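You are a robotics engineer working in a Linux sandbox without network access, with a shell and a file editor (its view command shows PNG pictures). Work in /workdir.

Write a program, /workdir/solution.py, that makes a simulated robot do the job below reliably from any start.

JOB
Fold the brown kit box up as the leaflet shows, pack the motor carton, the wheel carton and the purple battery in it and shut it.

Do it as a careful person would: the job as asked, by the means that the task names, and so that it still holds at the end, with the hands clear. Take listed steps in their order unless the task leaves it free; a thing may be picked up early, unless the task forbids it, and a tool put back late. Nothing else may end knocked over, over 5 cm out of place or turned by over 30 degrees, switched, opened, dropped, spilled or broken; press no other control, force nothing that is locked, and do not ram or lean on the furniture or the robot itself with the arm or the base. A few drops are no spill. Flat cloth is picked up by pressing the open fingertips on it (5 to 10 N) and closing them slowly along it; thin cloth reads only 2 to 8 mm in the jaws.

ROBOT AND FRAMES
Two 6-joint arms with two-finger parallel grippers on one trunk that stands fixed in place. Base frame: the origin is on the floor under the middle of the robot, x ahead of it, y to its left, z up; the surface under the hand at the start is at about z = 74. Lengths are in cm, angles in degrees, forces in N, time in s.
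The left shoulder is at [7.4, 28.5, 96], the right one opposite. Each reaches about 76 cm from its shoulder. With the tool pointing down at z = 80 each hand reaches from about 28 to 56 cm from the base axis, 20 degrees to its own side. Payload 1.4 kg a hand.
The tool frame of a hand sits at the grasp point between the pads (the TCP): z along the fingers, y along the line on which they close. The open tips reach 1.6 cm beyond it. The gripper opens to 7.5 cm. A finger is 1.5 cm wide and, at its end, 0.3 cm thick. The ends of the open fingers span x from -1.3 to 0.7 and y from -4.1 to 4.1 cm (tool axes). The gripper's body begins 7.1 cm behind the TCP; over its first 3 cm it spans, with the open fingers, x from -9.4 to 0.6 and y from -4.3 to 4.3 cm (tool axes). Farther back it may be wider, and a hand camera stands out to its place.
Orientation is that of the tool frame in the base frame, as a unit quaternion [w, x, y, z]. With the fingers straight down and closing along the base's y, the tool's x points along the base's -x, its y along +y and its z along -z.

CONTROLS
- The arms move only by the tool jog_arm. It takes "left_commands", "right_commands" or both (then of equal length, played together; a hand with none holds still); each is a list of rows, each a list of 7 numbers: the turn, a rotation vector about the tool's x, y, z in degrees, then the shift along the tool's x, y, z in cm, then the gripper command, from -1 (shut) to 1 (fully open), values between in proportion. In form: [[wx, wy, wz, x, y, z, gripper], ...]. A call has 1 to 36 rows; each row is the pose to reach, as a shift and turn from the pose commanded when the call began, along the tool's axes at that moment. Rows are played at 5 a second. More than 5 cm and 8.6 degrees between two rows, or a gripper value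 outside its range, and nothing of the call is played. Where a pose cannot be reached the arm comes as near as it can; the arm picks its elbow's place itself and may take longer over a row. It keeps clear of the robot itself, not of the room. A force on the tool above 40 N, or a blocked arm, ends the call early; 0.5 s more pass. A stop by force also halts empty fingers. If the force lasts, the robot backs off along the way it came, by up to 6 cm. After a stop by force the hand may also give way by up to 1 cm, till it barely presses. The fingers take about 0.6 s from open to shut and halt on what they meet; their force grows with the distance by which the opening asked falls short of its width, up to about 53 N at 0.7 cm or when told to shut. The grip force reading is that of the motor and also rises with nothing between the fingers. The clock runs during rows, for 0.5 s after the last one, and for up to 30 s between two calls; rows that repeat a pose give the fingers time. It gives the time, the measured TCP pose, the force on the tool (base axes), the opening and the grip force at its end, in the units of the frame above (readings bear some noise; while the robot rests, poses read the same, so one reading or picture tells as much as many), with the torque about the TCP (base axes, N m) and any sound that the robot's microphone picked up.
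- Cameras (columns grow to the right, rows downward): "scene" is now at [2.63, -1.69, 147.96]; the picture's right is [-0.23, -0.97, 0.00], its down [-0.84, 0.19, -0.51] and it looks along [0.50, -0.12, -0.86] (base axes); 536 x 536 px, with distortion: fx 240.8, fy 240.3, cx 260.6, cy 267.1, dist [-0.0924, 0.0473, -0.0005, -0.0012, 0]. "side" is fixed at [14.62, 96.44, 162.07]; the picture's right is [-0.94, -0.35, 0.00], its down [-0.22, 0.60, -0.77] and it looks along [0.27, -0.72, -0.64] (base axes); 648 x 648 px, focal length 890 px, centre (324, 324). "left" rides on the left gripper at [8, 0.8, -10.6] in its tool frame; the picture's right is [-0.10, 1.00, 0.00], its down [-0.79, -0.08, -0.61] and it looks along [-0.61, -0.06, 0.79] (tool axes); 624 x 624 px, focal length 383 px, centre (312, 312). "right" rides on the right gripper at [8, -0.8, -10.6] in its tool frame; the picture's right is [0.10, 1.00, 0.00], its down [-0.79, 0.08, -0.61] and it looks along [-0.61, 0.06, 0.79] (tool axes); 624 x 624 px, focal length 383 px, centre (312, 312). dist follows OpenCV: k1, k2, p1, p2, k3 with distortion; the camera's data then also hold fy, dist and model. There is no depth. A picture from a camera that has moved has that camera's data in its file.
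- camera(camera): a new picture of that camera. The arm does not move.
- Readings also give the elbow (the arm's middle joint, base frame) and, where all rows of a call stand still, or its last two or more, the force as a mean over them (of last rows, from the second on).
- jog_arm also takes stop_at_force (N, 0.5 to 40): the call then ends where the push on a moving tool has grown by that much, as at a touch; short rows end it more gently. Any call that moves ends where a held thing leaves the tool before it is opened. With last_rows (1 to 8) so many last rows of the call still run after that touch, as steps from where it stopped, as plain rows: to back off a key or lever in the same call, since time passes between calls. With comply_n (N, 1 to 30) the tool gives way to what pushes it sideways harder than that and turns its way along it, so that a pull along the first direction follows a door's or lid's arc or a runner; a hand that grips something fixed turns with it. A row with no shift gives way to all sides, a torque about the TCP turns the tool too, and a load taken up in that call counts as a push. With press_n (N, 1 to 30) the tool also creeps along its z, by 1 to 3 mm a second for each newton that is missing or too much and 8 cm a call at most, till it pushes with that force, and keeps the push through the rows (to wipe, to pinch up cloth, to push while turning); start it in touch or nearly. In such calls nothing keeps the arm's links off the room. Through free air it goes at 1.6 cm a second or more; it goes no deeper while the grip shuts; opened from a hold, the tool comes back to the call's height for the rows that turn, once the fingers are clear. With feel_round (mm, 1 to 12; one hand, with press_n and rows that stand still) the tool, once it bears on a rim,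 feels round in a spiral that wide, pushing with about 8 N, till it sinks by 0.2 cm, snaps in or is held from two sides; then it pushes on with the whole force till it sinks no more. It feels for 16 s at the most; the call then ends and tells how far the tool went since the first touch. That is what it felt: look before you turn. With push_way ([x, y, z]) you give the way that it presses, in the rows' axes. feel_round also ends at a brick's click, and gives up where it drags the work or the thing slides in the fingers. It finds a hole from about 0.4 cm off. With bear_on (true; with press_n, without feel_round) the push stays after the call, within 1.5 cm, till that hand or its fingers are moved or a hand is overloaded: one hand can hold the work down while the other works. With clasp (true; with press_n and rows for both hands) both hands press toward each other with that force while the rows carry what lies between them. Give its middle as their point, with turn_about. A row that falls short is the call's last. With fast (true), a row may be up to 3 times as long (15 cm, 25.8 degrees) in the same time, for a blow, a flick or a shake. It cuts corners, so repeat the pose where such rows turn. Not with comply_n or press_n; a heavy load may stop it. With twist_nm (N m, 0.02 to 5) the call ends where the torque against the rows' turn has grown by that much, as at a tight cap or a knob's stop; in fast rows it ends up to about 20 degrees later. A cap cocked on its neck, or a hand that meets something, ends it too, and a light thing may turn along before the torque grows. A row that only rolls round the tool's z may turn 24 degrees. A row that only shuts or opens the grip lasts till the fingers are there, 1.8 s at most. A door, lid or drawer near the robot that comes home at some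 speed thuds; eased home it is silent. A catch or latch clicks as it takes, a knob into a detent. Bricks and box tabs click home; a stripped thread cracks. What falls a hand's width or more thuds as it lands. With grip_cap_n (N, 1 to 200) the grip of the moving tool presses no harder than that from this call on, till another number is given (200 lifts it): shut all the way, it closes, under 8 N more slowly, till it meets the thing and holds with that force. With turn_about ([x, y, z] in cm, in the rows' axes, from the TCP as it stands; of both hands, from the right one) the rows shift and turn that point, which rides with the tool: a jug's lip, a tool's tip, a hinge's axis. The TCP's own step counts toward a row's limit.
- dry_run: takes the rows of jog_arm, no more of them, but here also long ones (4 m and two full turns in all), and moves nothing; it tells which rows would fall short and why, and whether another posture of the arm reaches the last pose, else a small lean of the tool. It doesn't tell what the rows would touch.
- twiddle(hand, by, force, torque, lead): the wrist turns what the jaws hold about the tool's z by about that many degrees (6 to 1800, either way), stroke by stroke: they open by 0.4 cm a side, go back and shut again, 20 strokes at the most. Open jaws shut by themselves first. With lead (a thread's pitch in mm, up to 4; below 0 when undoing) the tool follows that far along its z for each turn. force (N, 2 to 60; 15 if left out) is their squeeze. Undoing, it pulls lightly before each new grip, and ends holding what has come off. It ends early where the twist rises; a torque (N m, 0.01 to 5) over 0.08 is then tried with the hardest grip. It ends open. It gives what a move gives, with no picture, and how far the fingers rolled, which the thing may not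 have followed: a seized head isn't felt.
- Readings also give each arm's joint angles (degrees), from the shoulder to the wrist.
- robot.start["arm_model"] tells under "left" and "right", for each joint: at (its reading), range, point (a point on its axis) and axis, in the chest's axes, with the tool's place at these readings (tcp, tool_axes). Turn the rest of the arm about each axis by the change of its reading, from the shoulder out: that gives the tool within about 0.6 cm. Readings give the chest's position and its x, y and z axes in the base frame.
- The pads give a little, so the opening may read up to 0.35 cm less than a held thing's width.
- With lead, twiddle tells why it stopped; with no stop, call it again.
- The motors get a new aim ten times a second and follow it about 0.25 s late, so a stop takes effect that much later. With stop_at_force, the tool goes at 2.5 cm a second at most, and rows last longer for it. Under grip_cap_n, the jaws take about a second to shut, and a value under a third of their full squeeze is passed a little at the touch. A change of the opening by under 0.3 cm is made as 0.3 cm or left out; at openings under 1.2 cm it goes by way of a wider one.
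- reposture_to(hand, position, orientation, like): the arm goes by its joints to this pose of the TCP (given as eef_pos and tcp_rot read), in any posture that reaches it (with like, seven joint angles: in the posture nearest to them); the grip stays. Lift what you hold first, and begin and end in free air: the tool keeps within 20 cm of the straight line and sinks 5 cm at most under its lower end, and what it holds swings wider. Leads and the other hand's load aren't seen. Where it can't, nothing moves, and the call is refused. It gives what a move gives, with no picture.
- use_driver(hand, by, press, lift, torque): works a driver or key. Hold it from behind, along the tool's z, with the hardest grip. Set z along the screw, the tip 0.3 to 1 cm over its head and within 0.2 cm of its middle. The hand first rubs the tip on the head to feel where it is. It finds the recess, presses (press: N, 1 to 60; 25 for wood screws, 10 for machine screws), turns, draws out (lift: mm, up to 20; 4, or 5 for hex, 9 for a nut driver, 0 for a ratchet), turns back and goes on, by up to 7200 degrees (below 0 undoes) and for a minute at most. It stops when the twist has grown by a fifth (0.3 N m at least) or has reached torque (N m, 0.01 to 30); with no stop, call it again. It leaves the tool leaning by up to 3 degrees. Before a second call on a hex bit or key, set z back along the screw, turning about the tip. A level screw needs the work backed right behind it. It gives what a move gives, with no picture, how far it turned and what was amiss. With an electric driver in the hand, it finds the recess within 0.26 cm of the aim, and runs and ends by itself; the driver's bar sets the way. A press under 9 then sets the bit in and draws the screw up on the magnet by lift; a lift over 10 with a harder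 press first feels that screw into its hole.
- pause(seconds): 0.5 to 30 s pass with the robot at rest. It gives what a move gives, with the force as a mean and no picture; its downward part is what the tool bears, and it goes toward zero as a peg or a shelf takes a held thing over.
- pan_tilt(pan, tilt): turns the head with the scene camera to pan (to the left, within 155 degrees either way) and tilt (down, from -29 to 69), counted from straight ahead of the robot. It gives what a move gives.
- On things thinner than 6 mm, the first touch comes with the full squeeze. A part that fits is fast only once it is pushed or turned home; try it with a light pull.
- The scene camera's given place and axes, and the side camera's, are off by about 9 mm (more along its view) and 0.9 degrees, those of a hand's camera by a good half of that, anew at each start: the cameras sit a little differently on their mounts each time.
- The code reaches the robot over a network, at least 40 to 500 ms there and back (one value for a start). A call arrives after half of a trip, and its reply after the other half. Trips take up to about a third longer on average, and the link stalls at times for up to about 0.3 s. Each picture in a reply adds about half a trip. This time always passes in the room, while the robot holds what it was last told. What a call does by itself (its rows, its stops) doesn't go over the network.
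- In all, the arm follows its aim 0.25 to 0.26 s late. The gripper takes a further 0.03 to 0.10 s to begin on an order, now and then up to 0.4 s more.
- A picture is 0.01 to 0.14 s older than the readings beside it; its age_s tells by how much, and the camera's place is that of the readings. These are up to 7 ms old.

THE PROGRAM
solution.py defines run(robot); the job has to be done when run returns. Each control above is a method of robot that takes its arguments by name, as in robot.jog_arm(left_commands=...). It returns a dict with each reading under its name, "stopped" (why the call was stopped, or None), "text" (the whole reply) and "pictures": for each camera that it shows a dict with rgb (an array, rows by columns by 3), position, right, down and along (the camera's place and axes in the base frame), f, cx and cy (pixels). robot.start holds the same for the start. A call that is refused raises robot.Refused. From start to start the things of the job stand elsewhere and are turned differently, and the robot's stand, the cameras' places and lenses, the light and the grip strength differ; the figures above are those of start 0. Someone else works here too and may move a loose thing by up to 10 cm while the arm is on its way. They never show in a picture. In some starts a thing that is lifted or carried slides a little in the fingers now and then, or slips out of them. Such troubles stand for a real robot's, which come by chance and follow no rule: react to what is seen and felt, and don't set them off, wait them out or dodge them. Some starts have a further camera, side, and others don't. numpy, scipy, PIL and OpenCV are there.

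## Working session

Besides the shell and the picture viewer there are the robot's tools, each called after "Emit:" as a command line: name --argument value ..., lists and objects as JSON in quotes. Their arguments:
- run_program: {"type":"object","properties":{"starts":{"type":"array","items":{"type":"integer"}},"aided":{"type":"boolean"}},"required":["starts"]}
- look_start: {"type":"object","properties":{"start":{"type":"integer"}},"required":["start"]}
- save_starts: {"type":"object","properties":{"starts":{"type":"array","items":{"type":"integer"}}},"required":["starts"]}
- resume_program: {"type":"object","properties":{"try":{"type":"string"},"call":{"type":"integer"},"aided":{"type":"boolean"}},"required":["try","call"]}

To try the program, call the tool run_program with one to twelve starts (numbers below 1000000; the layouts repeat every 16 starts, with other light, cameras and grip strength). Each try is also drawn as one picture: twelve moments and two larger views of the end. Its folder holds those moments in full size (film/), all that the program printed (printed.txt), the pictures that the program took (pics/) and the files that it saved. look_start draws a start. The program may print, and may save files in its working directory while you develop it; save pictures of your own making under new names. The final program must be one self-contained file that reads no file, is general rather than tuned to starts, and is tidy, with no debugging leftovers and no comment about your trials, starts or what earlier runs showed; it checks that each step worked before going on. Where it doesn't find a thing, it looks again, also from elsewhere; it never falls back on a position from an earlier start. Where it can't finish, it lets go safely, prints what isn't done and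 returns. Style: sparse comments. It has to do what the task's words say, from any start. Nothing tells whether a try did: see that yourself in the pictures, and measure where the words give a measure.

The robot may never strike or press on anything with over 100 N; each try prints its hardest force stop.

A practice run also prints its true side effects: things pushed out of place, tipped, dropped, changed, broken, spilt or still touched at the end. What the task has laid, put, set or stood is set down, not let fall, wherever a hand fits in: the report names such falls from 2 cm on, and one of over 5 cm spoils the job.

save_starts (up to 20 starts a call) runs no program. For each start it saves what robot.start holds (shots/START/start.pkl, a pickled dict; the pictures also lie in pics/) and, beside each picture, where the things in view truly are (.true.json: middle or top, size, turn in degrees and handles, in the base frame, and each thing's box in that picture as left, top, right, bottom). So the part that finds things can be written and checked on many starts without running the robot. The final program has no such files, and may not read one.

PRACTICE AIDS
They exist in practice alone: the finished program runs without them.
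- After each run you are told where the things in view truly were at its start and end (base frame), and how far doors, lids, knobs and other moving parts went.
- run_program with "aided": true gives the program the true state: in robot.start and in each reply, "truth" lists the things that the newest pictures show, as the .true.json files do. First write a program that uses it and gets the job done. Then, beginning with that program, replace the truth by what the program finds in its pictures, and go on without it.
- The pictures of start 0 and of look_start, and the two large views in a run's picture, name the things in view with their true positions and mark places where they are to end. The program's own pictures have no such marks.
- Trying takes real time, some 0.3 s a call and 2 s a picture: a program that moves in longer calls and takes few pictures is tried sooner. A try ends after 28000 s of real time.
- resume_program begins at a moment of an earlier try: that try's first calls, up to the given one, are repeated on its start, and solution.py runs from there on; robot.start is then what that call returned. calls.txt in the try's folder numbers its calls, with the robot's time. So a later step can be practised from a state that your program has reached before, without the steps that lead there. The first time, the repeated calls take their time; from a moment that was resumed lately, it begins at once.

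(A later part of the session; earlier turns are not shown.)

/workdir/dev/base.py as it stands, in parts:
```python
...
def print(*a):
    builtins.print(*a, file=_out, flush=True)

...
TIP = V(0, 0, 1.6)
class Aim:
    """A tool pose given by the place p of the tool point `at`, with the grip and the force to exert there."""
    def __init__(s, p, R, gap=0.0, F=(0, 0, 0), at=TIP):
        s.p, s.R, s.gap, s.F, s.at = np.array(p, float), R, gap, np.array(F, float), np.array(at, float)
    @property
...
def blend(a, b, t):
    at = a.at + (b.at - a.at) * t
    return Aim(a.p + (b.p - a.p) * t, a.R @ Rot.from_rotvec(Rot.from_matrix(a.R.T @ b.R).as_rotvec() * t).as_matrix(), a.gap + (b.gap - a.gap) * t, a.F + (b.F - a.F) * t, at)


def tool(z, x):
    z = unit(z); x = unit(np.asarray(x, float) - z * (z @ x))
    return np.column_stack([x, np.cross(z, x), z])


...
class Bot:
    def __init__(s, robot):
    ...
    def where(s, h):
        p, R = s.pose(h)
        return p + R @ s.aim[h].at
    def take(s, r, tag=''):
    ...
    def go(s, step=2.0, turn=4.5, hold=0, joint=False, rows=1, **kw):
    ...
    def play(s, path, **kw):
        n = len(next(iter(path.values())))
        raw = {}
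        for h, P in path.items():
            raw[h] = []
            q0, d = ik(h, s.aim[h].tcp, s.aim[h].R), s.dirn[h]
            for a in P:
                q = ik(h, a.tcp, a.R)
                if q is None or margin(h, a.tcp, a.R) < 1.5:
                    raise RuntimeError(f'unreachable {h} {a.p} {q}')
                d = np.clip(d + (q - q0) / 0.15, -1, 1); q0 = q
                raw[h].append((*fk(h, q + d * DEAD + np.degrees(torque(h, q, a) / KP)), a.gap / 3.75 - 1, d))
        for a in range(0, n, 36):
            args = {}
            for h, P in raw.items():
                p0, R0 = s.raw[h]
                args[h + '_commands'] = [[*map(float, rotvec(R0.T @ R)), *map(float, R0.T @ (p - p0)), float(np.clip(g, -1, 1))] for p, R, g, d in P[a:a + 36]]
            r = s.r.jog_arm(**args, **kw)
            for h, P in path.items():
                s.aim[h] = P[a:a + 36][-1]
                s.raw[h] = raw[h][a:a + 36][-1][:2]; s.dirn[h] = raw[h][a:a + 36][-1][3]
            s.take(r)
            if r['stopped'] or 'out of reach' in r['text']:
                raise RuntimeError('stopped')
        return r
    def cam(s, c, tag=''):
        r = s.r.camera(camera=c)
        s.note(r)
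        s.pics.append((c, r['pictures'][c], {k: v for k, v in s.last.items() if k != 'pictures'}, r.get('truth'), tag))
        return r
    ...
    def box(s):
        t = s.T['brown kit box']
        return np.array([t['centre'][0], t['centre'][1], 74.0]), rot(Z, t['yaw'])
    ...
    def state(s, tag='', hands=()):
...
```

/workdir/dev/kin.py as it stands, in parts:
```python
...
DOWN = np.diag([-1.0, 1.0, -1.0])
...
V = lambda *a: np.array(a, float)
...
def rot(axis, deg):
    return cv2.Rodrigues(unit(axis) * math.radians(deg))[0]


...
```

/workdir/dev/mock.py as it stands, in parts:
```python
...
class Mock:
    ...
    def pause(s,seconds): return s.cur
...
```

```bash
cd /workdir; cat dev/e5.py; cat dev/mock.py; cat dev/geo.py; cat show.sh; cat dev/mont.py; ls start0/pics shots/0 shots/0/pics
```

```text
def exp(b):
    o, B = b.box()
    P = lambda u, v, w: o + B @ V(u, v, w)
    RL = B @ tool(V(-0.1, -0.3, -1), Y)
    RR = B @ tool(V(0.1, 0.3, -1), -X - 0.5 * Y)
    def L(u, w, F=(0, 0, 0)):
        return Aim(P(u, 4, w), RL, 7.5, B @ V(*F), V(0, 3.75 * np.sign(RL[0, 1]), 1.6))
    b.go(left=L(13, 8), right=Aim(P(-3, -10, 10), RR), joint=True)
    b.go(left=L(15.5, 2), right=Aim(P(-3, -10, 2), RR), hold=1)
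    b.go(right=[Aim(P(-3, -10, 0.3), RR), Aim(P(-3, -10, 0.3), RR, F=(0, 0, -15))], hold=1, step=0.7); b.state(f'hold', ['right'])
    b.go(left=[L(15.5, 0.3), L(15.5, 0.3, (0, 0, -4))], hold=1, step=0.5); b.state('touch', ['left'])
    z0 = b.where('left')[2] - 74
    b.go(left=L(15.5, z0, (0, 0, -1.5)), hold=1); b.state('touch', ['left'])
    for u, f in ((15, 1.5), (14.5, 1.5), (14, 2), (14, 4), (14, 6)):
        b.go(left=L(u, z0, (-f, 0, -1.5)), hold=1, step=0.25); b.state(f'u {u} f {f}', ['left'])
    b.cam('left')
    r = (B.T @ (b.where('left') - o))[0] - 9.15
    for a in (3, 6, 10, 15, 22, 30, 45):
        c, s_ = np.cos(np.radians(a)), np.sin(np.radians(a))
        f = 6 if a < 20 else 3
        b.go(left=L(9.15 + r * c, z0 + r * s_, (-f * c, 0, -f * s_ + 1)), step=0.2); b.state(f'a {a}', ['left'])
        if a in (10, 45): b.cam('left')
    if b.T['right side']['now'] < 20: return
    r = 3.6
    for a in (45, 70, 90, 110, 130, 150):
        b.go(left=L(12.5, 3.2), step=1)
        if a > 90: b.go(left=L(9.3, 3.6), step=1)
        b.go(left=L(9.15 + r * np.cos(np.radians(a)), r * np.sin(np.radians(a))+0.3), step=0.5, hold=2); b.state(f'a {a}', ['left'])
        if a > 90: b.go(left=L(9.3, 3.6), step=1)
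        b.go(left=L(14.5, 2), step=1); b.state('released', [])
        b.take(b.r.pause(seconds=5)); b.state('after 5 s', [])
    b.take(b.r.pause(seconds=30)); b.state('after 30 s', [])
    b.cam('left'); b.cam('side')
import sys, json, glob, os, runpy
sys.path.insert(0,'/workdir/dev')
from kin import *
class Mock:
    class Refused(Exception): pass
    def __init__(s, n):
        s.start=pickle.load(open(f'/workdir/shots/{n}/start.pkl','rb'))
        T={}
        for f in glob.glob(f'/workdir/shots/{n}/pics/*.true.json'):
            for t in json.load(open(f))['things']: T[t['name']]=t
        s.start['truth']=list(T.values())
        s.cur=dict(s.start); s.P={h:(np.array(s.start[h+'_eef_pos']),quat_R(s.start[h+'_tcp_rot'])) for h in HANDS}
    def jog_arm(s, left_commands=None, right_commands=None, **kw):
        r=dict(s.cur)
        for h,rows in (('left',left_commands),('right',right_commands)):
            if rows is None: continue
            assert 1<=len(rows)<=36
            p0,R0=s.P[h]; pp,Rp=p0,R0
            for row in rows:
                R=R0@Rot.from_rotvec(np.radians(row[:3])).as_matrix(); p=p0+R0@row[3:6]
                assert np.linalg.norm(p-pp)<=5 and np.linalg.norm(rotvec(R.T@Rp))<=8.6, ('row too long',np.linalg.norm(p-pp),np.linalg.norm(rotvec(R.T@Rp)))
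                pp,Rp=p,R
            s.P[h]=(p,R); q=ik(h,p,R)
            r[h+'_eef_pos']=list(p); r[h+'_tcp_rot']=R_quat(R); r[h+'_joint angles']=list(np.insert(q,2,0)); r[h+'_finger_gap']=(rows[-1][6]+1)*3.75
            n=len(rows)
        r['clock']+=n*0.2+0.7; r['text']='clock: 0'; s.cur=r
        return r
    def camera(s,camera): return s.start
    def pause(s,seconds): return s.cur
    def pan_tilt(s,**k): return s.cur
if __name__=='__main__':
    os.chdir('/workdir/tmp')
    m=Mock(int(sys.argv[1])); runpy.run_path('/workdir/solution.py')['run'](m); print('mock ok', m.cur['clock'])
import numpy as np, cv2
def project(c, P):
    d=np.atleast_2d(P)-c['position']; R=np.array([c['right'],c['down'],c['along']]); q=d@R.T
    x=q[:,:2]/q[:,2:]
    if 'dist' in c:
        k1,k2,p1,p2,k3=c['dist']; r2=(x**2).sum(1,keepdims=True); a,b=x[:,:1],x[:,1:]
        x=x*(1+k1*r2+k2*r2**2+k3*r2**3)+np.hstack([2*p1*a*b+p2*(r2+2*a*a),p1*(r2+2*b*b)+2*p2*a*b])
    return x*[c['f'],c.get('fy',c['f'])]+[c['cx'],c['cy']]
def ray(c, uv):
    uv=np.atleast_2d(np.array(uv,float))
    K=np.array([[c['f'],0,c['cx']],[0,c.get('fy',c['f']),c['cy']],[0,0,1]])
    x=cv2.undistortPoints(uv[:,None],K,np.array(c.get('dist',np.zeros(5)),float))[:,0]
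    return np.c_[x,np.ones(len(x))]@np.array([c['right'],c['down'],c['along']])
def onplane(c, uv, z):
    d=ray(c,uv); return c['position']+d*((z-c['position'][2])/d[:,2:])
def ortho(c, x0,x1,y0,y1,z,k):
    xs=np.arange(x1,x0,-1/k); ys=np.arange(y1,y0,-1/k)
    P=np.stack([*np.meshgrid(xs,ys,indexing='ij'),np.full((len(xs),len(ys)),z)],-1)
    uv=project(c,P.reshape(-1,3)).reshape(len(xs),len(ys),2).astype(np.float32)
    uv[((P-c['position'])@c['along'])<=0]=-1
    return cv2.remap(c['rgb'],uv[...,0],uv[...,1],cv2.INTER_CUBIC)
#!/bin/bash
# show.sh [cols] [size]: output and pictures of the newest run
R=${RUN:-$(ls -d runs/* | tail -1)}; echo $R; cat $R/out.txt 2>/dev/null | cut -c1-260; tail -5 $R/printed.txt | cut -c1-300
F=$(ls $R/pics/*.png | grep -v /000_); [ -n "$F" ] && python3 dev/mont.py tmp/a.png ${1:-4} ${2:-480} $F
import sys, glob, cv2, numpy as np, os
def mont(files, out, cols=3, sz=None, flip=False):
    ims=[]
    for f in files:
        im=cv2.imread(f)
        if flip and ('left' in f or 'right' in f): im=im[::-1,::-1].copy()
        s=sz or 624
        im=cv2.resize(im,(s,int(s*im.shape[0]/im.shape[1])),interpolation=cv2.INTER_AREA if im.shape[1]>=s else cv2.INTER_CUBIC)
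        if im.shape[0]!=s:
            c=np.zeros((s,s,3),np.uint8); h=min(s,im.shape[0]); c[:h]=im[:h]; im=c
        cv2.putText(im,os.path.basename(f)[:-4],(5,18),0,0.55,(0,255,255),1)
        ims.append(im)
    while len(ims)%cols: ims.append(np.zeros_like(ims[0]))
    cv2.imwrite(out,np.vstack([np.hstack(ims[i:i+cols]) for i in range(0,len(ims),cols)]))
if __name__=='__main__':
    mont(sys.argv[4:], sys.argv[1], int(sys.argv[2]), int(sys.argv[3]))
shots/0:
pics
start.pkl

shots/0/pics:
000_left.json
000_left.png
000_left.true.json
000_right.json
000_right.png
000_right.true.json
000_scene.json
000_scene.png
000_scene.true.json
000_side.json
000_side.png
000_side.true.json

start0/pics:
000_left.json
000_left.png
000_right.json
000_right.png
000_scene.json
000_scene.png
000_side.json
000_side.png
```

View /workdir/start0/pics/000_side.png

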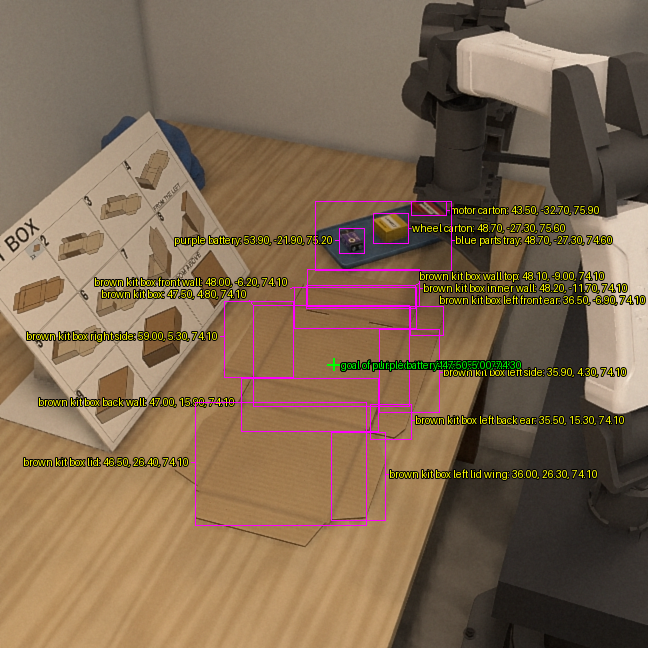

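```bash
cd /workdir; ./show.sh; ls pics tmp; ls runs/008_start8 runs/008_start8/film; cat runs/008_start8/calls.txt | head -30
```

```text
runs/008_start8
[10] hold: box [34.3, 9.9, 74.1] 4 t0 |  | r at [ -3.2 -10.1   0.5] err [-0.2 -0.1  0.2] F [  0.3   0.2 -15.5] gap 0.0
[12] touch: box [34.3, 9.9, 74.1] 4 t0 |  | l at [15.5  3.9  0.4] err [-0.  -0.1  0.1] F [-0.1  0.2 -4. ] gap 7.49
[14] touch: box [34.3, 9.9, 74.1] 4 t0 |  | l at [15.4  3.9  0.6] err [-0.1 -0.1  0.1] F [ 0.   0.1 -1.7] gap 7.49
[15] u 15 f 1.5: box [34.3, 9.9, 74.1] 4 t0 |  | l at [15.3  3.7  0.7] err [ 0.3 -0.3  0.2] F [-1.9  0.5 -1.2] gap 7.49
[16] u 14.5 f 1.5: box [34.3, 9.9, 74.1] 4 t0 |  | l at [15.2  3.7  0.7] err [ 0.7 -0.3  0.3] F [-2.1  0.4 -1.7] gap 7.49
[18] u 14 f 2: box [34.3, 9.9, 74.1] 4 t0 |  | l at [15.   3.6  0.7] err [ 1.  -0.4  0.3] F [-3.   0.4 -1.3] gap 7.49
[19] u 14 f 4: box [34.3, 9.9, 74.1] 4 t0 |  | l at [14.2  3.6  0.6] err [ 0.2 -0.4  0.2] F [-4.5  0.7 -0.8] gap 7.49
[20] u 14 f 6: box [34.3, 9.9, 74.1] 4 t0 |  | l at [13.4  3.7  0.6] err [-0.6 -0.3  0.2] F [-5.5  0.8 -1.2] gap 7.49
[21] a 3: box [34.1, 9.9, 74.1] 4 t0 |  | l at [13.4  3.8  0.6] err [-0.2 -0.2 -0. ] F [-5.6  0.4  0.3] gap 7.49
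[22] a 6: box [33.7, 9.9, 74.2] 6 t0 |  | l at [13.4  3.7  0.6] err [-0.7  0.2 -0.2] F [-5.4  0.2  0.9] gap 7.49
[23] a 10: box [32.8, 10.1, 74.2] 9 t0 |  | l at [13.4  3.1  0.6] err [-1.7  0.7 -0.6] F [-4.2  0.   0.7] gap 7.49
[24] a 15: box [32.5, 10.2, 74.2] 10 t0 |  | l at [13.4  2.9  0.6] err [-1.9  0.9 -0.9] F [-4.3  0.2  2.2] gap 7.49
[26] a 22: box [32.5, 10.2, 74.1] 10 t0 |  | l at [12.   3.   0.9] err [-3.1  1.  -1.1] F [ 0.3 -0.1  2.1] gap 7.49
[27] a 30: box [32.5, 10.2, 74.1] 10 t0 |  | l at [12.   3.1  1.4] err [-2.9  1.  -1.1] F [ 0.2 -0.2  1.6] gap 7.49
[29] a 45: box [32.5, 10.2, 74.1] 10 t0 |  | l at [11.3  3.2  2.3] err [-2.9  1.1 -1.1] F [ 0.6 -0.3  1. ] gap 7.49
pics:

tmp:
a.png
all_scene.png
all_side.png
b.png
log.pkl
out.txt
runs/008_start8:
calls.txt
film
film.png
log.pkl
out.txt
pics
printed.txt
solution.py

runs/008_start8/film:
00_0s.png
01_6s.png
02_6s.png
03_12s.png
04_12s.png
05_18s.png
06_18s.png
07_23s.png
08_23s.png
09_29s.png
10_29s.png
11_29s.png
1 5.7 s jog_arm
2 7.3 s jog_arm
3 10.3 s jog_arm
4 12.3 s jog_arm
5 13.6 s jog_arm
6 15.0 s jog_arm
7 16.2 s jog_arm
8 17.6 s jog_arm
9 18.6 s jog_arm
10 19.6 s jog_arm
11 19.7 s camera
12 21.2 s jog_arm
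13 22.2 s jog_arm
14 23.2 s jog_arm
15 23.3 s camera
16 24.4 s jog_arm
17 25.6 s jog_arm
18 26.9 s jog_arm
19 28.7 s jog_arm
20 28.8 s camera
```

View /workdir/tmp/a.png

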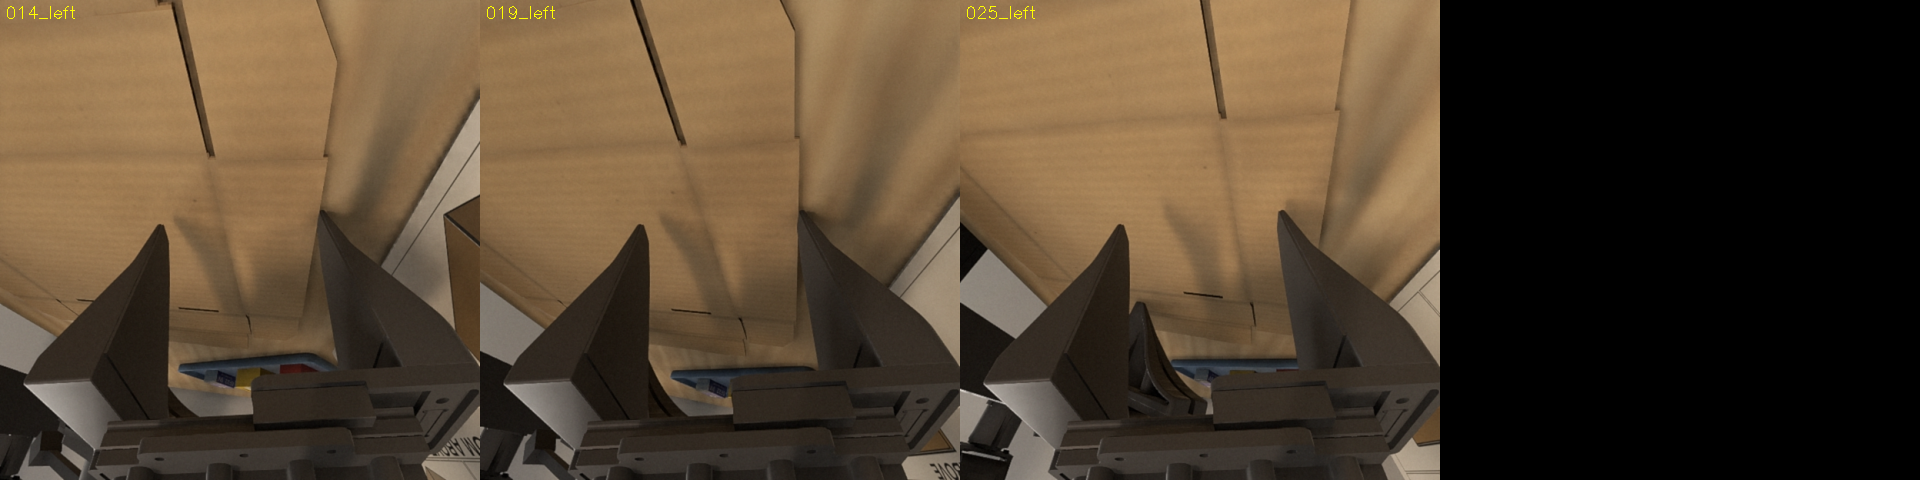

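View /workdir/runs/008_start8/film.png

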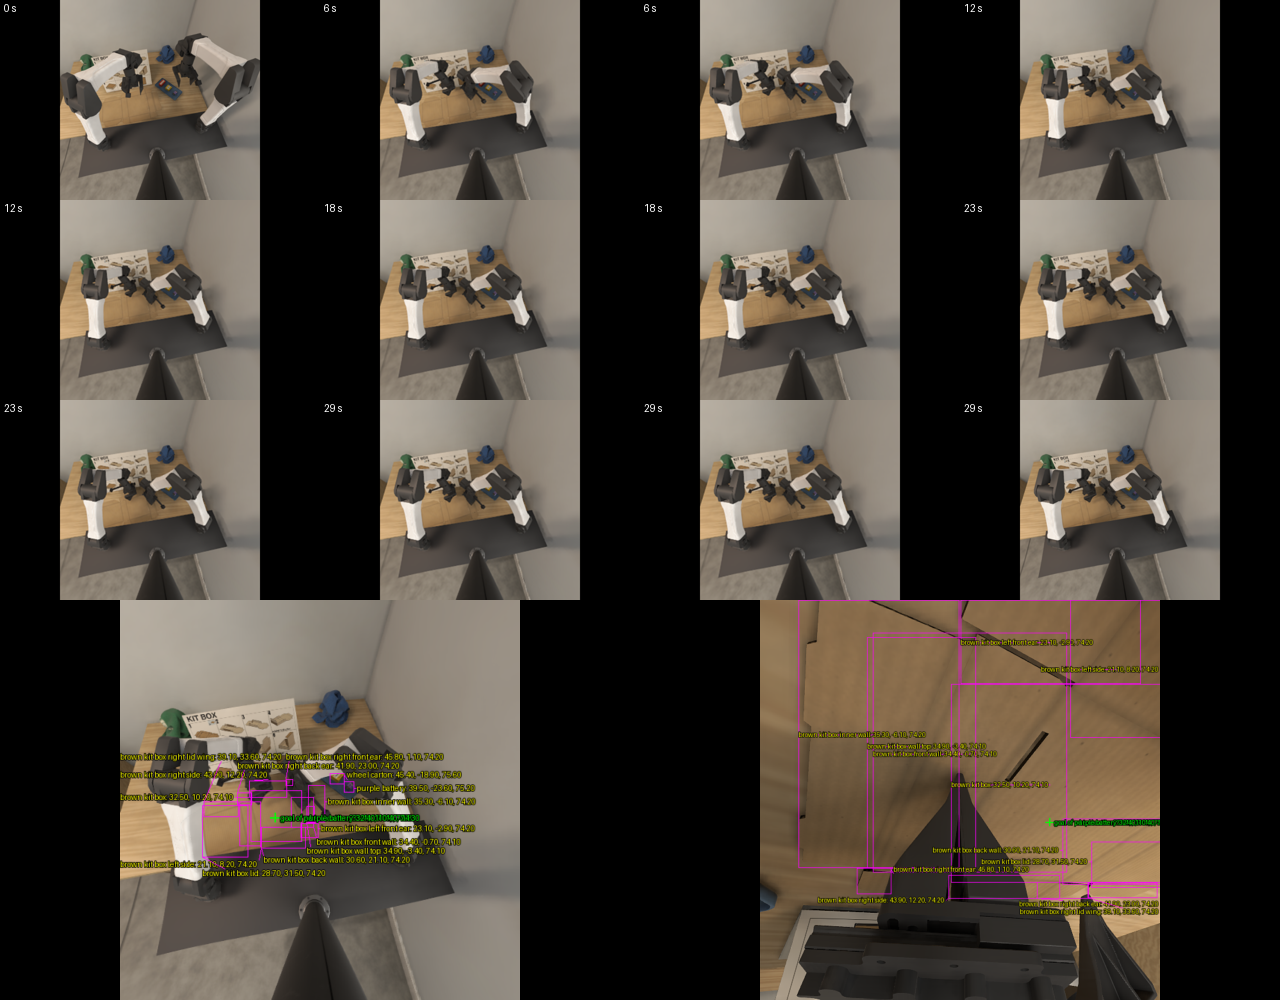

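```bash
cd /workdir; cat > dev/e6.py <<'EOF'
def exp(b):
    o, B = b.box()
    P = lambda u, v, w: o + B @ V(u, v, w)
    RL = B @ tool(V(-0.12, -0.35, -1), Y)
    RR = B @ tool(V(0.25, 0.5, -1), -X - 0.5 * Y)
    def L(u, w, F=(0, 0, 0)):
        return Aim(P(u, 0, w), RL, 7.5, B @ V(*F), V(0, 3.75 * np.sign(RL[0, 1]), 1.6))
    b.go(left=L(13, 8), right=Aim(P(-6, 0, 10), RR), joint=True)
    b.go(left=L(15, 2), right=Aim(P(-6, 0, 2), RR), hold=1)
    b.go(right=[Aim(P(-6, 0, 0.3), RR), Aim(P(-6, 0, 0.3), RR, F=(0, 0, -15))], hold=1, step=0.7); b.state(f'hold', ['right'])
    b.go(left=[L(15, 0.3), L(15, 0.3, (0, 0, -4))], hold=1, step=0.5); b.state('touch', ['left'])
    z0 = b.where('left')[2] - 74
    b.go(left=L(15, z0, (0, 0, -1.5)), hold=1)
    for u, f in ((14, 3), (13.5, 5)):
        b.go(left=L(u, z0, (-f, 0, -1.5)), hold=1, step=0.25); b.state(f'u {u} f {f}', ['left'])
    r = (B.T @ (b.where('left') - o))[0] - 9.15
    for a in (3, 6, 10, 15, 22, 30, 45):
        c, s_ = np.cos(np.radians(a)), np.sin(np.radians(a))
        f = 5 if a < 20 else 3
        b.go(left=L(9.15 + r * c, z0 + r * s_, (-f * c, 0, -f * s_ + 1.5)), step=0.2); b.state(f'a {a}', ['left'])
        if a in (10, 45): b.cam('left')
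    if b.T['right side']['now'] < 20: return
    r = 3.6
    for a in (45, 70, 90, 110, 130, 150):
        if a > 45:
            b.go(left=L(12.5, 2.0), step=1)
            if a > 90: b.go(left=L(9.3, 3.0), step=1)
            b.go(left=L(8.8 + r * np.cos(np.radians(a)), r * np.sin(np.radians(a))+0.3), step=0.5, hold=2); b.state(f'a {a}', ['left'])
            if a > 90: b.go(left=L(9.3, 3.6), step=1)
        b.go(left=[L(14.5, 3.5), L(15, 1.2)], step=1); b.state('released', [])
        b.take(b.r.pause(seconds=5)); b.state('after 5 s', [])
    b.take(b.r.pause(seconds=30)); b.state('after 30 s', [])
    b.cam('left'); b.cam('side')
EOF
cat dev/kin.py dev/base.py dev/e6.py > solution.py; python3 dev/mock.py 8; tail -3 tmp/out.txt
```

```text
mock ok 28.999999999999993
[27] a 22: box [34.3, 9.9, 74.1] 4 t0 |  | l at [ 5.8  0.7 -3.8] err [-2.7  0.7 -1.4] F [-0.5  0.3  5. ] gap 7.5
[28] a 30: box [34.3, 9.9, 74.1] 4 t0 |  | l at [ 6.3  0.5 -3.8] err [-2.2  0.5 -1.2] F [-0.7  0.3  3.6] gap 7.5
[29] a 45: box [34.3, 9.9, 74.1] 4 t0 |  | l at [ 7.2  0.4 -3.8] err [-1.5  0.4 -1.1] F [-0.9  0.2  2.3] gap 7.5
```

Emit:
run_program --starts '[8]' --aided true

```text
start 8: the program ran to its end; ended at 9 s after 4 calls; force stops 0; side effects: kit box is still touched; picture: runs/009_start8/film.png
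truly, at the start (base frame, cm): brown kit box middle [34.3, 9.9, 74.1], turned 4.0 degrees; motor carton middle [51.2, -14.2, 75.9], turned -49.0 degrees; brown kit box inside top [34.3, 10.0, 74.3], turned 4.0 degrees; wheel carton middle [45.4, -18.9, 75.6], turned -49.0 degrees; purple battery middle [39.5, -23.6, 75.2], turned -54.0 degrees; brown kit box front wall middle [35.0, -1.2, 74.1], turned to -0.0 degrees (shut 90.0, open 0.0); brown kit box left side middle [22.7, 9.1, 74.1], turned to 0.0 degrees (shut 90.0, open 0.0); brown kit box back wall middle [33.6, 20.9, 74.1], turned to -0.0 degrees (shut 90.0, open 0.0); brown kit box wall top middle [35.2, -3.9, 74.1], turned to -0.0 degrees (shut 90.0, open 0.0); brown kit box right side middle [45.8, 10.6, 74.1], turned to 0.0 degrees (shut 90.0, open 0.0); brown kit box left front ear middle [23.5, -2.1, 74.1], turned to -0.0 degrees (shut 90.0, open 0.0); brown kit box inner wall middle [35.3, -6.6, 74.1], turned to 0.0 degrees (shut 90.0, open 0.0); brown kit box left back ear middle [22.0, 20.1, 74.1], turned to 0.0 degrees (shut 90.0, open 0.0); brown kit box right front ear middle [46.5, -0.6, 74.1], turned to -0.0 degrees (shut 90.0, open 0.0); brown kit box right back ear middle [45.1, 21.6, 74.1], turned to 0.0 degrees (shut 90.0, open 0.0); blue parts tray middle [45.4, -18.9, 74.6], turned -51.0 degrees
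truly, at the end (base frame, cm): brown kit box middle [34.3, 10.0, 74.1], turned 4.0 degrees; motor carton middle [51.2, -14.2, 75.9], turned -49.0 degrees; brown kit box inside top [34.3, 10.2, 74.3], turned 4.0 degrees; wheel carton middle [45.4, -18.9, 75.6], turned -49.0 degrees; purple battery middle [39.5, -23.6, 75.2], turned -54.0 degrees; brown kit box right side middle [45.9, 10.8, 74.1], turned to 0.0 degrees (shut 90.0, open 0.0); brown kit box left side middle [22.8, 9.3, 74.2], turned to 0.0 degrees (shut 90.0, open 0.0); brown kit box right back ear middle [45.1, 21.8, 74.2], turned to 0.0 degrees (shut 90.0, open 0.0); brown kit box front wall middle [35.0, -1.0, 74.2], turned to 0.0 degrees (shut 90.0, open 0.0); brown kit box left front ear middle [23.5, -2.0, 74.2], turned to 0.0 degrees (shut 90.0, open 0.0); brown kit box right front ear middle [46.6, -0.5, 74.2], turned to 0.0 degrees (shut 90.0, open 0.0); brown kit box wall top middle [35.2, -3.8, 74.2], turned to -0.0 degrees (shut 90.0, open 0.0); brown kit box back wall middle [33.6, 21.1, 74.1], turned to 0.0 degrees (shut 90.0, open 0.0); brown kit box left back ear middle [22.1, 20.3, 74.2], turned to 0.0 degrees (shut 90.0, open 0.0); box leaflet middle [61.4, 16.4, 87.3], turned -87.0 degrees; brown kit box inner wall middle [35.4, -6.5, 74.2], turned to -0.0 degrees (shut 90.0, open 0.0)
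truly, parts that move: brown kit box front wall turns from 90 (shut) to 0 (open) degrees: -0 at the start, -0 to -0 on the way, 0 at the end; brown kit box left side turns from 90 (shut) to 0 (open) degrees: 0 at the start, 0 to 0 on the way, 0 at the end; brown kit box back wall turns from 90 (shut) to 0 (open) degrees: -0 at the start, -0 to -0 on the way, 0 at the end; brown kit box wall top turns from 90 (shut) to 0 (open) degrees: -0 at the start, -0 to -0 on the way, -0 at the end; brown kit box right side turns from 90 (shut) to 0 (open) degrees: 0 at the start, 0 to 0 on the way, 0 at the end; brown kit box left front ear turns from 90 (shut) to 0 (open) degrees: -0 at the start, -0 to -0 on the way, 0 at the end; brown kit box inner wall turns from 90 (shut) to 0 (open) degrees: 0 at the start, 0 to 0 on the way, -0 at the end; brown kit box left back ear turns from 90 (shut) to 0 (open) degrees: 0 at the start, 0 to 0 on the way, 0 at the end
```

```bash
cd /workdir; ./show.sh
```

```text
runs/009_start8
   !! 9.0 right hand out of reach, approached as far as the arm can: row 4 (row 4: the arm would meet the robot's body; short by 1.1 cm and 2.0 degrees)
FAILED stopped
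```

```bash
cd /workdir; sed -i 's/V(0.25, 0.5, -1), -X - 0.5 \* Y/V(0.05, 0.45, -1), -X - 0.8 * Y/; s/P(-6, 0/P(-5, 0/g' dev/e6.py; cat dev/kin.py dev/base.py dev/e6.py > solution.py; python3 dev/mock.py 3; tail -1 tmp/out.txt
```

```text
mock ok 28.799999999999997
[29] a 45: box [38.3, 10.3, 74.1] 4 t0 |  | l at [ 7.   0.2 -4.2] err [-1.7  0.2 -1.2] F [-0.6  0.5  1.9] gap 7.5
```

Emit:
run_program --starts '[3]' --aided true

```text
start 3: the program ran to its end; ended at 5 s after 2 calls; force stops 0; side effects: none; picture: runs/010_start3/film.png
truly, at the start (base frame, cm): brown kit box middle [38.3, 10.3, 74.1], turned 4.0 degrees; motor carton middle [39.7, -20.1, 75.9], turned 8.0 degrees; brown kit box inside top [38.3, 10.5, 74.3], turned 4.0 degrees; wheel carton middle [40.4, -27.6, 75.6], turned 8.0 degrees; purple battery middle [41.2, -35.0, 75.2], turned 3.0 degrees; brown kit box left front ear middle [27.5, -1.6, 74.1], turned to -0.0 degrees (shut 90.0, open 0.0); brown kit box left side middle [26.8, 9.6, 74.1], turned to 0.0 degrees (shut 90.0, open 0.0); blue parts tray middle [40.4, -27.6, 74.6], turned 6.0 degrees; brown kit box front wall middle [39.0, -0.7, 74.1], turned to -0.0 degrees (shut 90.0, open 0.0); brown kit box wall top middle [39.1, -3.5, 74.1], turned to -0.0 degrees (shut 90.0, open 0.0); brown kit box inner wall middle [39.3, -6.1, 74.1], turned to 0.0 degrees (shut 90.0, open 0.0); brown kit box left back ear middle [26.1, 20.6, 74.1], turned to 0.0 degrees (shut 90.0, open 0.0); brown kit box back wall middle [37.6, 21.4, 74.1], turned to -0.0 degrees (shut 90.0, open 0.0); brown kit box right front ear middle [50.5, -0.2, 74.1], turned to -0.0 degrees (shut 90.0, open 0.0); brown kit box right side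 middle [49.8, 11.1, 74.1], turned to 0.0 degrees (shut 90.0, open 0.0); brown kit box left lid wing middle [26.4, 31.6, 74.1], turned to 0.0 degrees (shut 90.0, open 0.0)
truly, at the end (base frame, cm): brown kit box middle [38.3, 10.3, 74.1], turned 4.0 degrees; motor carton middle [39.7, -20.1, 75.9], turned 8.0 degrees; brown kit box inside top [38.3, 10.5, 74.3], turned 4.0 degrees; wheel carton middle [40.4, -27.6, 75.6], turned 8.0 degrees; purple battery middle [41.2, -35.0, 75.2], turned 3.0 degrees; brown kit box wall top middle [39.1, -3.5, 74.1], turned to -0.0 degrees (shut 90.0, open 0.0); brown kit box front wall middle [39.0, -0.7, 74.1], turned to -0.0 degrees (shut 90.0, open 0.0); brown kit box inner wall middle [39.3, -6.1, 74.1], turned to 0.0 degrees (shut 90.0, open 0.0); brown kit box right side middle [49.8, 11.1, 74.1], turned to 0.0 degrees (shut 90.0, open 0.0); brown kit box left front ear middle [27.5, -1.6, 74.1], turned to -0.0 degrees (shut 90.0, open 0.0); brown kit box back wall middle [37.6, 21.4, 74.1], turned to -0.0 degrees (shut 90.0, open 0.0); brown kit box right front ear middle [50.5, -0.2, 74.1], turned to -0.0 degrees (shut 90.0, open 0.0); brown kit box right back ear middle [49.1, 22.1, 74.1], turned to 0.0 degrees (shut 90.0, open 0.0); brown kit box left side middle [26.8, 9.6, 74.1], turned to 0.0 degrees (shut 90.0, open 0.0); brown kit box left back ear middle [26.1, 20.6, 74.1], turned to 0.0 degrees (shut 90.0, open 0.0); brown kit box lid middle [37.0, 31.9, 74.1], turned to 0.0 degrees (shut 90.0, open 0.0)
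truly, parts that move: brown kit box left front ear turns from 90 (shut) to 0 (open) degrees: -0 at the start, -0 to -0 on the way, -0 at the end; brown kit box left side turns from 90 (shut) to 0 (open) degrees: 0 at the start, 0 to 0 on the way, 0 at the end; brown kit box front wall turns from 90 (shut) to 0 (open) degrees: -0 at the start, -0 to -0 on the way, -0 at the end; brown kit box wall top turns from 90 (shut) to 0 (open) degrees: -0 at the start, -0 to -0 on the way, -0 at the end; brown kit box inner wall turns from 90 (shut) to 0 (open) degrees: 0 at the start, 0 to 0 on the way, 0 at the end; brown kit box left back ear turns from 90 (shut) to 0 (open) degrees: 0 at the start, 0 to 0 on the way, 0 at the end; brown kit box back wall turns from 90 (shut) to 0 (open) degrees: -0 at the start, -0 to -0 on the way, -0 at the end; brown kit box right front ear turns from 90 (shut) to 0 (open) degrees: -0 at the start, -0 to -0 on the way, -0 at the end
```

```bash
cd /workdir; ./show.sh
```

```text
runs/010_start3
   !! 4.7 right hand out of reach, approached as far as the arm can: row 19 (row 19: the arm would meet the other arm; short by 1.4 cm and 2.0 degrees)
FAILED stopped
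```

```bash
cd /workdir; python3 - <<'EOF'
s=open('dev/base.py').read()
s=s.replace("def __init__(s, p, R, gap=0.0, F=(0, 0, 0), at=TIP):\n        s.p, s.R, s.gap, s.F, s.at = np.array(p, float), R, gap, np.array(F, float), np.array(at, float)","def __init__(s, p, R, gap=0.0, F=(0, 0, 0), at=TIP, shut=False):\n        s.p, s.R, s.gap, s.F, s.at, s.shut = np.array(p, float), R, gap, np.array(F, float), np.array(at, float), shut")
s=s.replace("a.F + (b.F - a.F) * t, at)","a.F + (b.F - a.F) * t, at, b.shut)")
s=s.replace("a.gap / 3.75 - 1, d))","-1 if a.shut else a.gap / 3.75 - 1, d))")
open('dev/base.py','w').write(s)
EOF
cat > dev/e7.py <<'EOF'
def exp(b):
    o, B = b.box()
    P = lambda u, v, w: o + B @ V(u, v, w)
    RR = lambda f: B @ rot(Y, -f) @ tool(V(0, -0.15, -1), Y)
    def I(u, w, f, g, F=0, shut=False, side=-1):
        return Aim(P(u, 0, w), RR(f), g, (0, 0, -F), V(0, side * g / 2, 1.6), shut)
    g = 6.8
    b.go(left=I(8.4, 8, 0, g), right=Aim(V(30, -30, 95), DOWN), joint=True)
    zs = []
    for f, u, side in ((-8, 8.4 + g, 1), (8, 8.4, -1)):
        b.go(left=[I(u, 1.5, f, g, 0, side=side), I(u, 0.3, f, g, 0, side=side), I(u, 0.3, f, g, 6, side=side)], hold=1, step=0.7); b.state('touch', ['left'])
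        zs.append(b.where('left')[2] - 74)
        b.go(left=I(u, 1.5, f, g, 0, side=side))
    f0 = np.degrees((zs[0] - zs[1]) / g); z = zs[1]
    print('f0', f0)
    b.go(left=[I(8.4, 1.5, f0 - 1, g), I(8.4, z, f0 - 1, g), I(8.4, z, f0 - 1, g, 12)], hold=1, step=0.7); b.state('both', ['left'])
    b.cam('left')
    b.go(left=I(8.4, z, f0 - 1, 5.6, 12, True), hold=8, grip_cap_n=7); b.state('pinch', ['left'])
    b.cam('left')
    for f in (3, 6, 10, 15, 20, 28, 36):
        b.go(left=I(8.4, z, f0 + f, b.last['left_finger_gap'], 12, True), turn=2); b.state(f'roll {f}', ['left'])
        if f in (10, 36): b.cam('left')
    b.go(left=I(8.4, z, f0 + 36, 7.5, 12), hold=2, grip_cap_n=200); b.state('released', ['left'])
    b.take(b.r.pause(seconds=5)); b.state('after 5 s', [])
    if b.T['right side']['now'] < 5: return
    b.cam('side')
EOF
cat dev/kin.py dev/base.py dev/e7.py > solution.py; python3 dev/mock.py 3; tail -1 tmp/out.txt
```

```text
mock ok 31.70000000000001
[32] after 5 s: box [38.3, 10.3, 74.1] 4 t0 | 
```

Emit:
run_program --starts '[3]' --aided true

```text
start 3: the program ran to its end; ended at 43 s after 20 calls; force stops 0; side effects: kit box is still touched; picture: runs/011_start3/film.png
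truly, at the start (base frame, cm): brown kit box middle [38.3, 10.3, 74.1], turned 4.0 degrees; motor carton middle [39.7, -20.1, 75.9], turned 8.0 degrees; brown kit box inside top [38.3, 10.5, 74.3], turned 4.0 degrees; wheel carton middle [40.4, -27.6, 75.6], turned 8.0 degrees; purple battery middle [41.2, -35.0, 75.2], turned 3.0 degrees; brown kit box left front ear middle [27.5, -1.6, 74.1], turned to -0.0 degrees (shut 90.0, open 0.0); brown kit box left side middle [26.8, 9.6, 74.1], turned to 0.0 degrees (shut 90.0, open 0.0); blue parts tray middle [40.4, -27.6, 74.6], turned 6.0 degrees; brown kit box front wall middle [39.0, -0.7, 74.1], turned to -0.0 degrees (shut 90.0, open 0.0); brown kit box wall top middle [39.1, -3.5, 74.1], turned to -0.0 degrees (shut 90.0, open 0.0); brown kit box inner wall middle [39.3, -6.1, 74.1], turned to 0.0 degrees (shut 90.0, open 0.0); brown kit box left back ear middle [26.1, 20.6, 74.1], turned to 0.0 degrees (shut 90.0, open 0.0); brown kit box back wall middle [37.6, 21.4, 74.1], turned to -0.0 degrees (shut 90.0, open 0.0); brown kit box right front ear middle [50.5, -0.2, 74.1], turned to -0.0 degrees (shut 90.0, open 0.0); brown kit box right side middle [49.8, 11.1, 74.1], turned to 0.0 degrees (shut 90.0, open 0.0); brown kit box left lid wing middle [26.4, 31.6, 74.1], turned to 0.0 degrees (shut 90.0, open 0.0)
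truly, at the end (base frame, cm): brown kit box middle [37.9, 10.4, 74.1], turned 4.0 degrees; motor carton middle [39.7, -20.1, 75.9], turned 8.0 degrees; brown kit box inside top [37.9, 10.6, 74.3], turned 4.0 degrees; wheel carton middle [40.4, -27.6, 75.6], turned 8.0 degrees; purple battery middle [41.2, -35.0, 75.2], turned 3.0 degrees; brown kit box right side middle [49.5, 11.1, 74.2], turned to 0.4 degrees (shut 90.0, open 0.0); brown kit box right back ear middle [48.7, 22.1, 74.2], turned to 0.2 degrees (shut 90.0, open 0.0); brown kit box right front ear middle [50.2, -0.1, 74.2], turned to 0.3 degrees (shut 90.0, open 0.0); brown kit box back wall middle [37.2, 21.4, 74.1], turned to 0.0 degrees (shut 90.0, open 0.0); brown kit box front wall middle [38.6, -0.7, 74.2], turned to 0.2 degrees (shut 90.0, open 0.0); brown kit box wall top middle [38.8, -3.4, 74.2], turned to -0.0 degrees (shut 90.0, open 0.0); box leaflet middle [68.8, 8.3, 87.3], turned -87.0 degrees; brown kit box inner wall middle [39.0, -6.1, 74.2], turned to -0.0 degrees (shut 90.0, open 0.0); brown kit box right lid wing middle [47.1, 33.0, 74.2], turned to 0.1 degrees (shut 90.0, open 0.0); brown kit box left side middle [26.4, 9.6, 74.2], turned to -0.0 degrees (shut 90.0, open 0.0); brown kit box lid middle [36.5, 32.0, 74.2], turned to -0.0 degrees (shut 90.0, open 0.0)
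truly, parts that move: brown kit box left front ear turns from 90 (shut) to 0 (open) degrees: -0 at the start, -0 to -0 on the way, -0 at the end; brown kit box left side turns from 90 (shut) to 0 (open) degrees: 0 at the start, 0 to 0 on the way, -0 at the end; brown kit box front wall turns from 90 (shut) to 0 (open) degrees: -0 at the start, -0 to 0.2 on the way, 0.2 at the end; brown kit box wall top turns from 90 (shut) to 0 (open) degrees: -0 at the start, -0 to -0 on the way, -0 at the end; brown kit box inner wall turns from 90 (shut) to 0 (open) degrees: 0 at the start, 0 to 0 on the way, -0 at the end; brown kit box left back ear turns from 90 (shut) to 0 (open) degrees: 0 at the start, 0 to 0 on the way, 0 at the end; brown kit box back wall turns from 90 (shut) to 0 (open) degrees: -0 at the start, -0 to 0.1 on the way, 0 at the end; brown kit box right front ear turns from 90 (shut) to 0 (open) degrees: -0 at the start, -0 to 0.3 on the way, 0.3 at the end
```

```bash
cd /workdir; ./show.sh
```

```text
runs/011_start3
[10] touch: box [38.3, 10.3, 74.1] 4 t0 |  | l at [15.2  0.   0.1] err [ 0.   0.  -0.2] F [-0.4  0.1 -4.7] gap 6.8
[14] touch: box [38.3, 10.3, 74.1] 4 t0 |  | l at [7.2 0.4 0.3] err [-1.2  0.4 -0. ] F [ 1.3 -0.3 -7.5] gap 6.8
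f0 -1.8978671353617838
[18] both: box [38.3, 10.3, 74.1] 4 t0 |  | l at [ 8.6 -0.1  0.2] err [ 0.2 -0.1 -0.1] F [ -0.1   0.  -11.8] gap 6.78
[21] pinch: box [38.5, 10.3, 74.1] 4 t0 |  | l at [ 8.4 -0.3  0.3] err [ 0.2 -0.3  0. ] F [ -0.2   0.4 -11.4] gap 5.1
[23] roll 3: box [38.5, 10.3, 74.1] 4 t0 | right side 5 | l at [ 8.7 -0.3  0.3] err [ 0.5 -0.3  0. ] F [ -0.4   0.2 -11.5] gap 5.1
[27] roll 6: box [38.9, 10.3, 74.1] 4 t0 |  | l at [ 7.2 -0.   0.2] err [-0.6 -0.1 -0.1] F [  0.2   0.4 -11.2] gap 1.08
[28] roll 10: box [39.2, 10.3, 74.1] 5 t0 |  | l at [ 8.3 -0.3  0.2] err [ 0.8 -0.3 -0.1] F [-1.5  0.4 -9.8] gap 0.0
[30] roll 15: box [39.2, 10.3, 74.1] 5 t0 |  | l at [ 8.7 -0.3  0.3] err [ 1.2 -0.3 -0. ] F [-2.9  0.4 -7.9] gap 0.0
[31] roll 20: box [39.1, 10.3, 74.1] 5 t0 |  | l at [ 8.7 -0.3  0.2] err [ 1.1 -0.3 -0.1] F [-3.2  0.4 -8. ] gap 0.0
[33] roll 28: box [38.7, 10.3, 74.1] 4 t0 |  | l at [ 8.6 -0.2  0.2] err [ 0.6 -0.3 -0.1] F [-3.3  0.6 -8.1] gap 0.0
[35] roll 36: box [38.5, 10.4, 74.1] 4 t0 |  | l at [ 8.6 -0.3  0.2] err [ 0.4 -0.2 -0.1] F [-3.8  0.8 -7.6] gap 0.0
[37] released: box [37.9, 10.4, 74.1] 4 t0 |  | l at [ 8.8 -0.3  0.3] err [-0.  -0.2  0. ] F [-1.5  0.5 -8.3] gap 7.44
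[43] after 5 s: box [37.9, 10.4, 74.1] 4 t0 | 
```

```bash
cd /workdir; ls runs/011_start3/pics; python3 - <<'EOF'
import cv2,glob,numpy as np
fs=sorted(glob.glob('runs/011_start3/pics/*left.png'))[1:]
ims=[cv2.resize(cv2.imread(f)[190:350,170:490],None,fx=3,fy=3,interpolation=cv2.INTER_CUBIC) for f in fs[:4]]
cv2.imwrite('tmp/a.png',np.vstack([np.hstack(ims[:2]),np.hstack(ims[2:4])]))
EOF
```

```text
000_left.json
000_left.png
000_right.json
000_right.png
000_scene.json
000_scene.png
000_side.json
000_side.png
010_left.json
010_left.png
012_left.json
012_left.png
017_left.json
017_left.png
023_left.json
023_left.png
```

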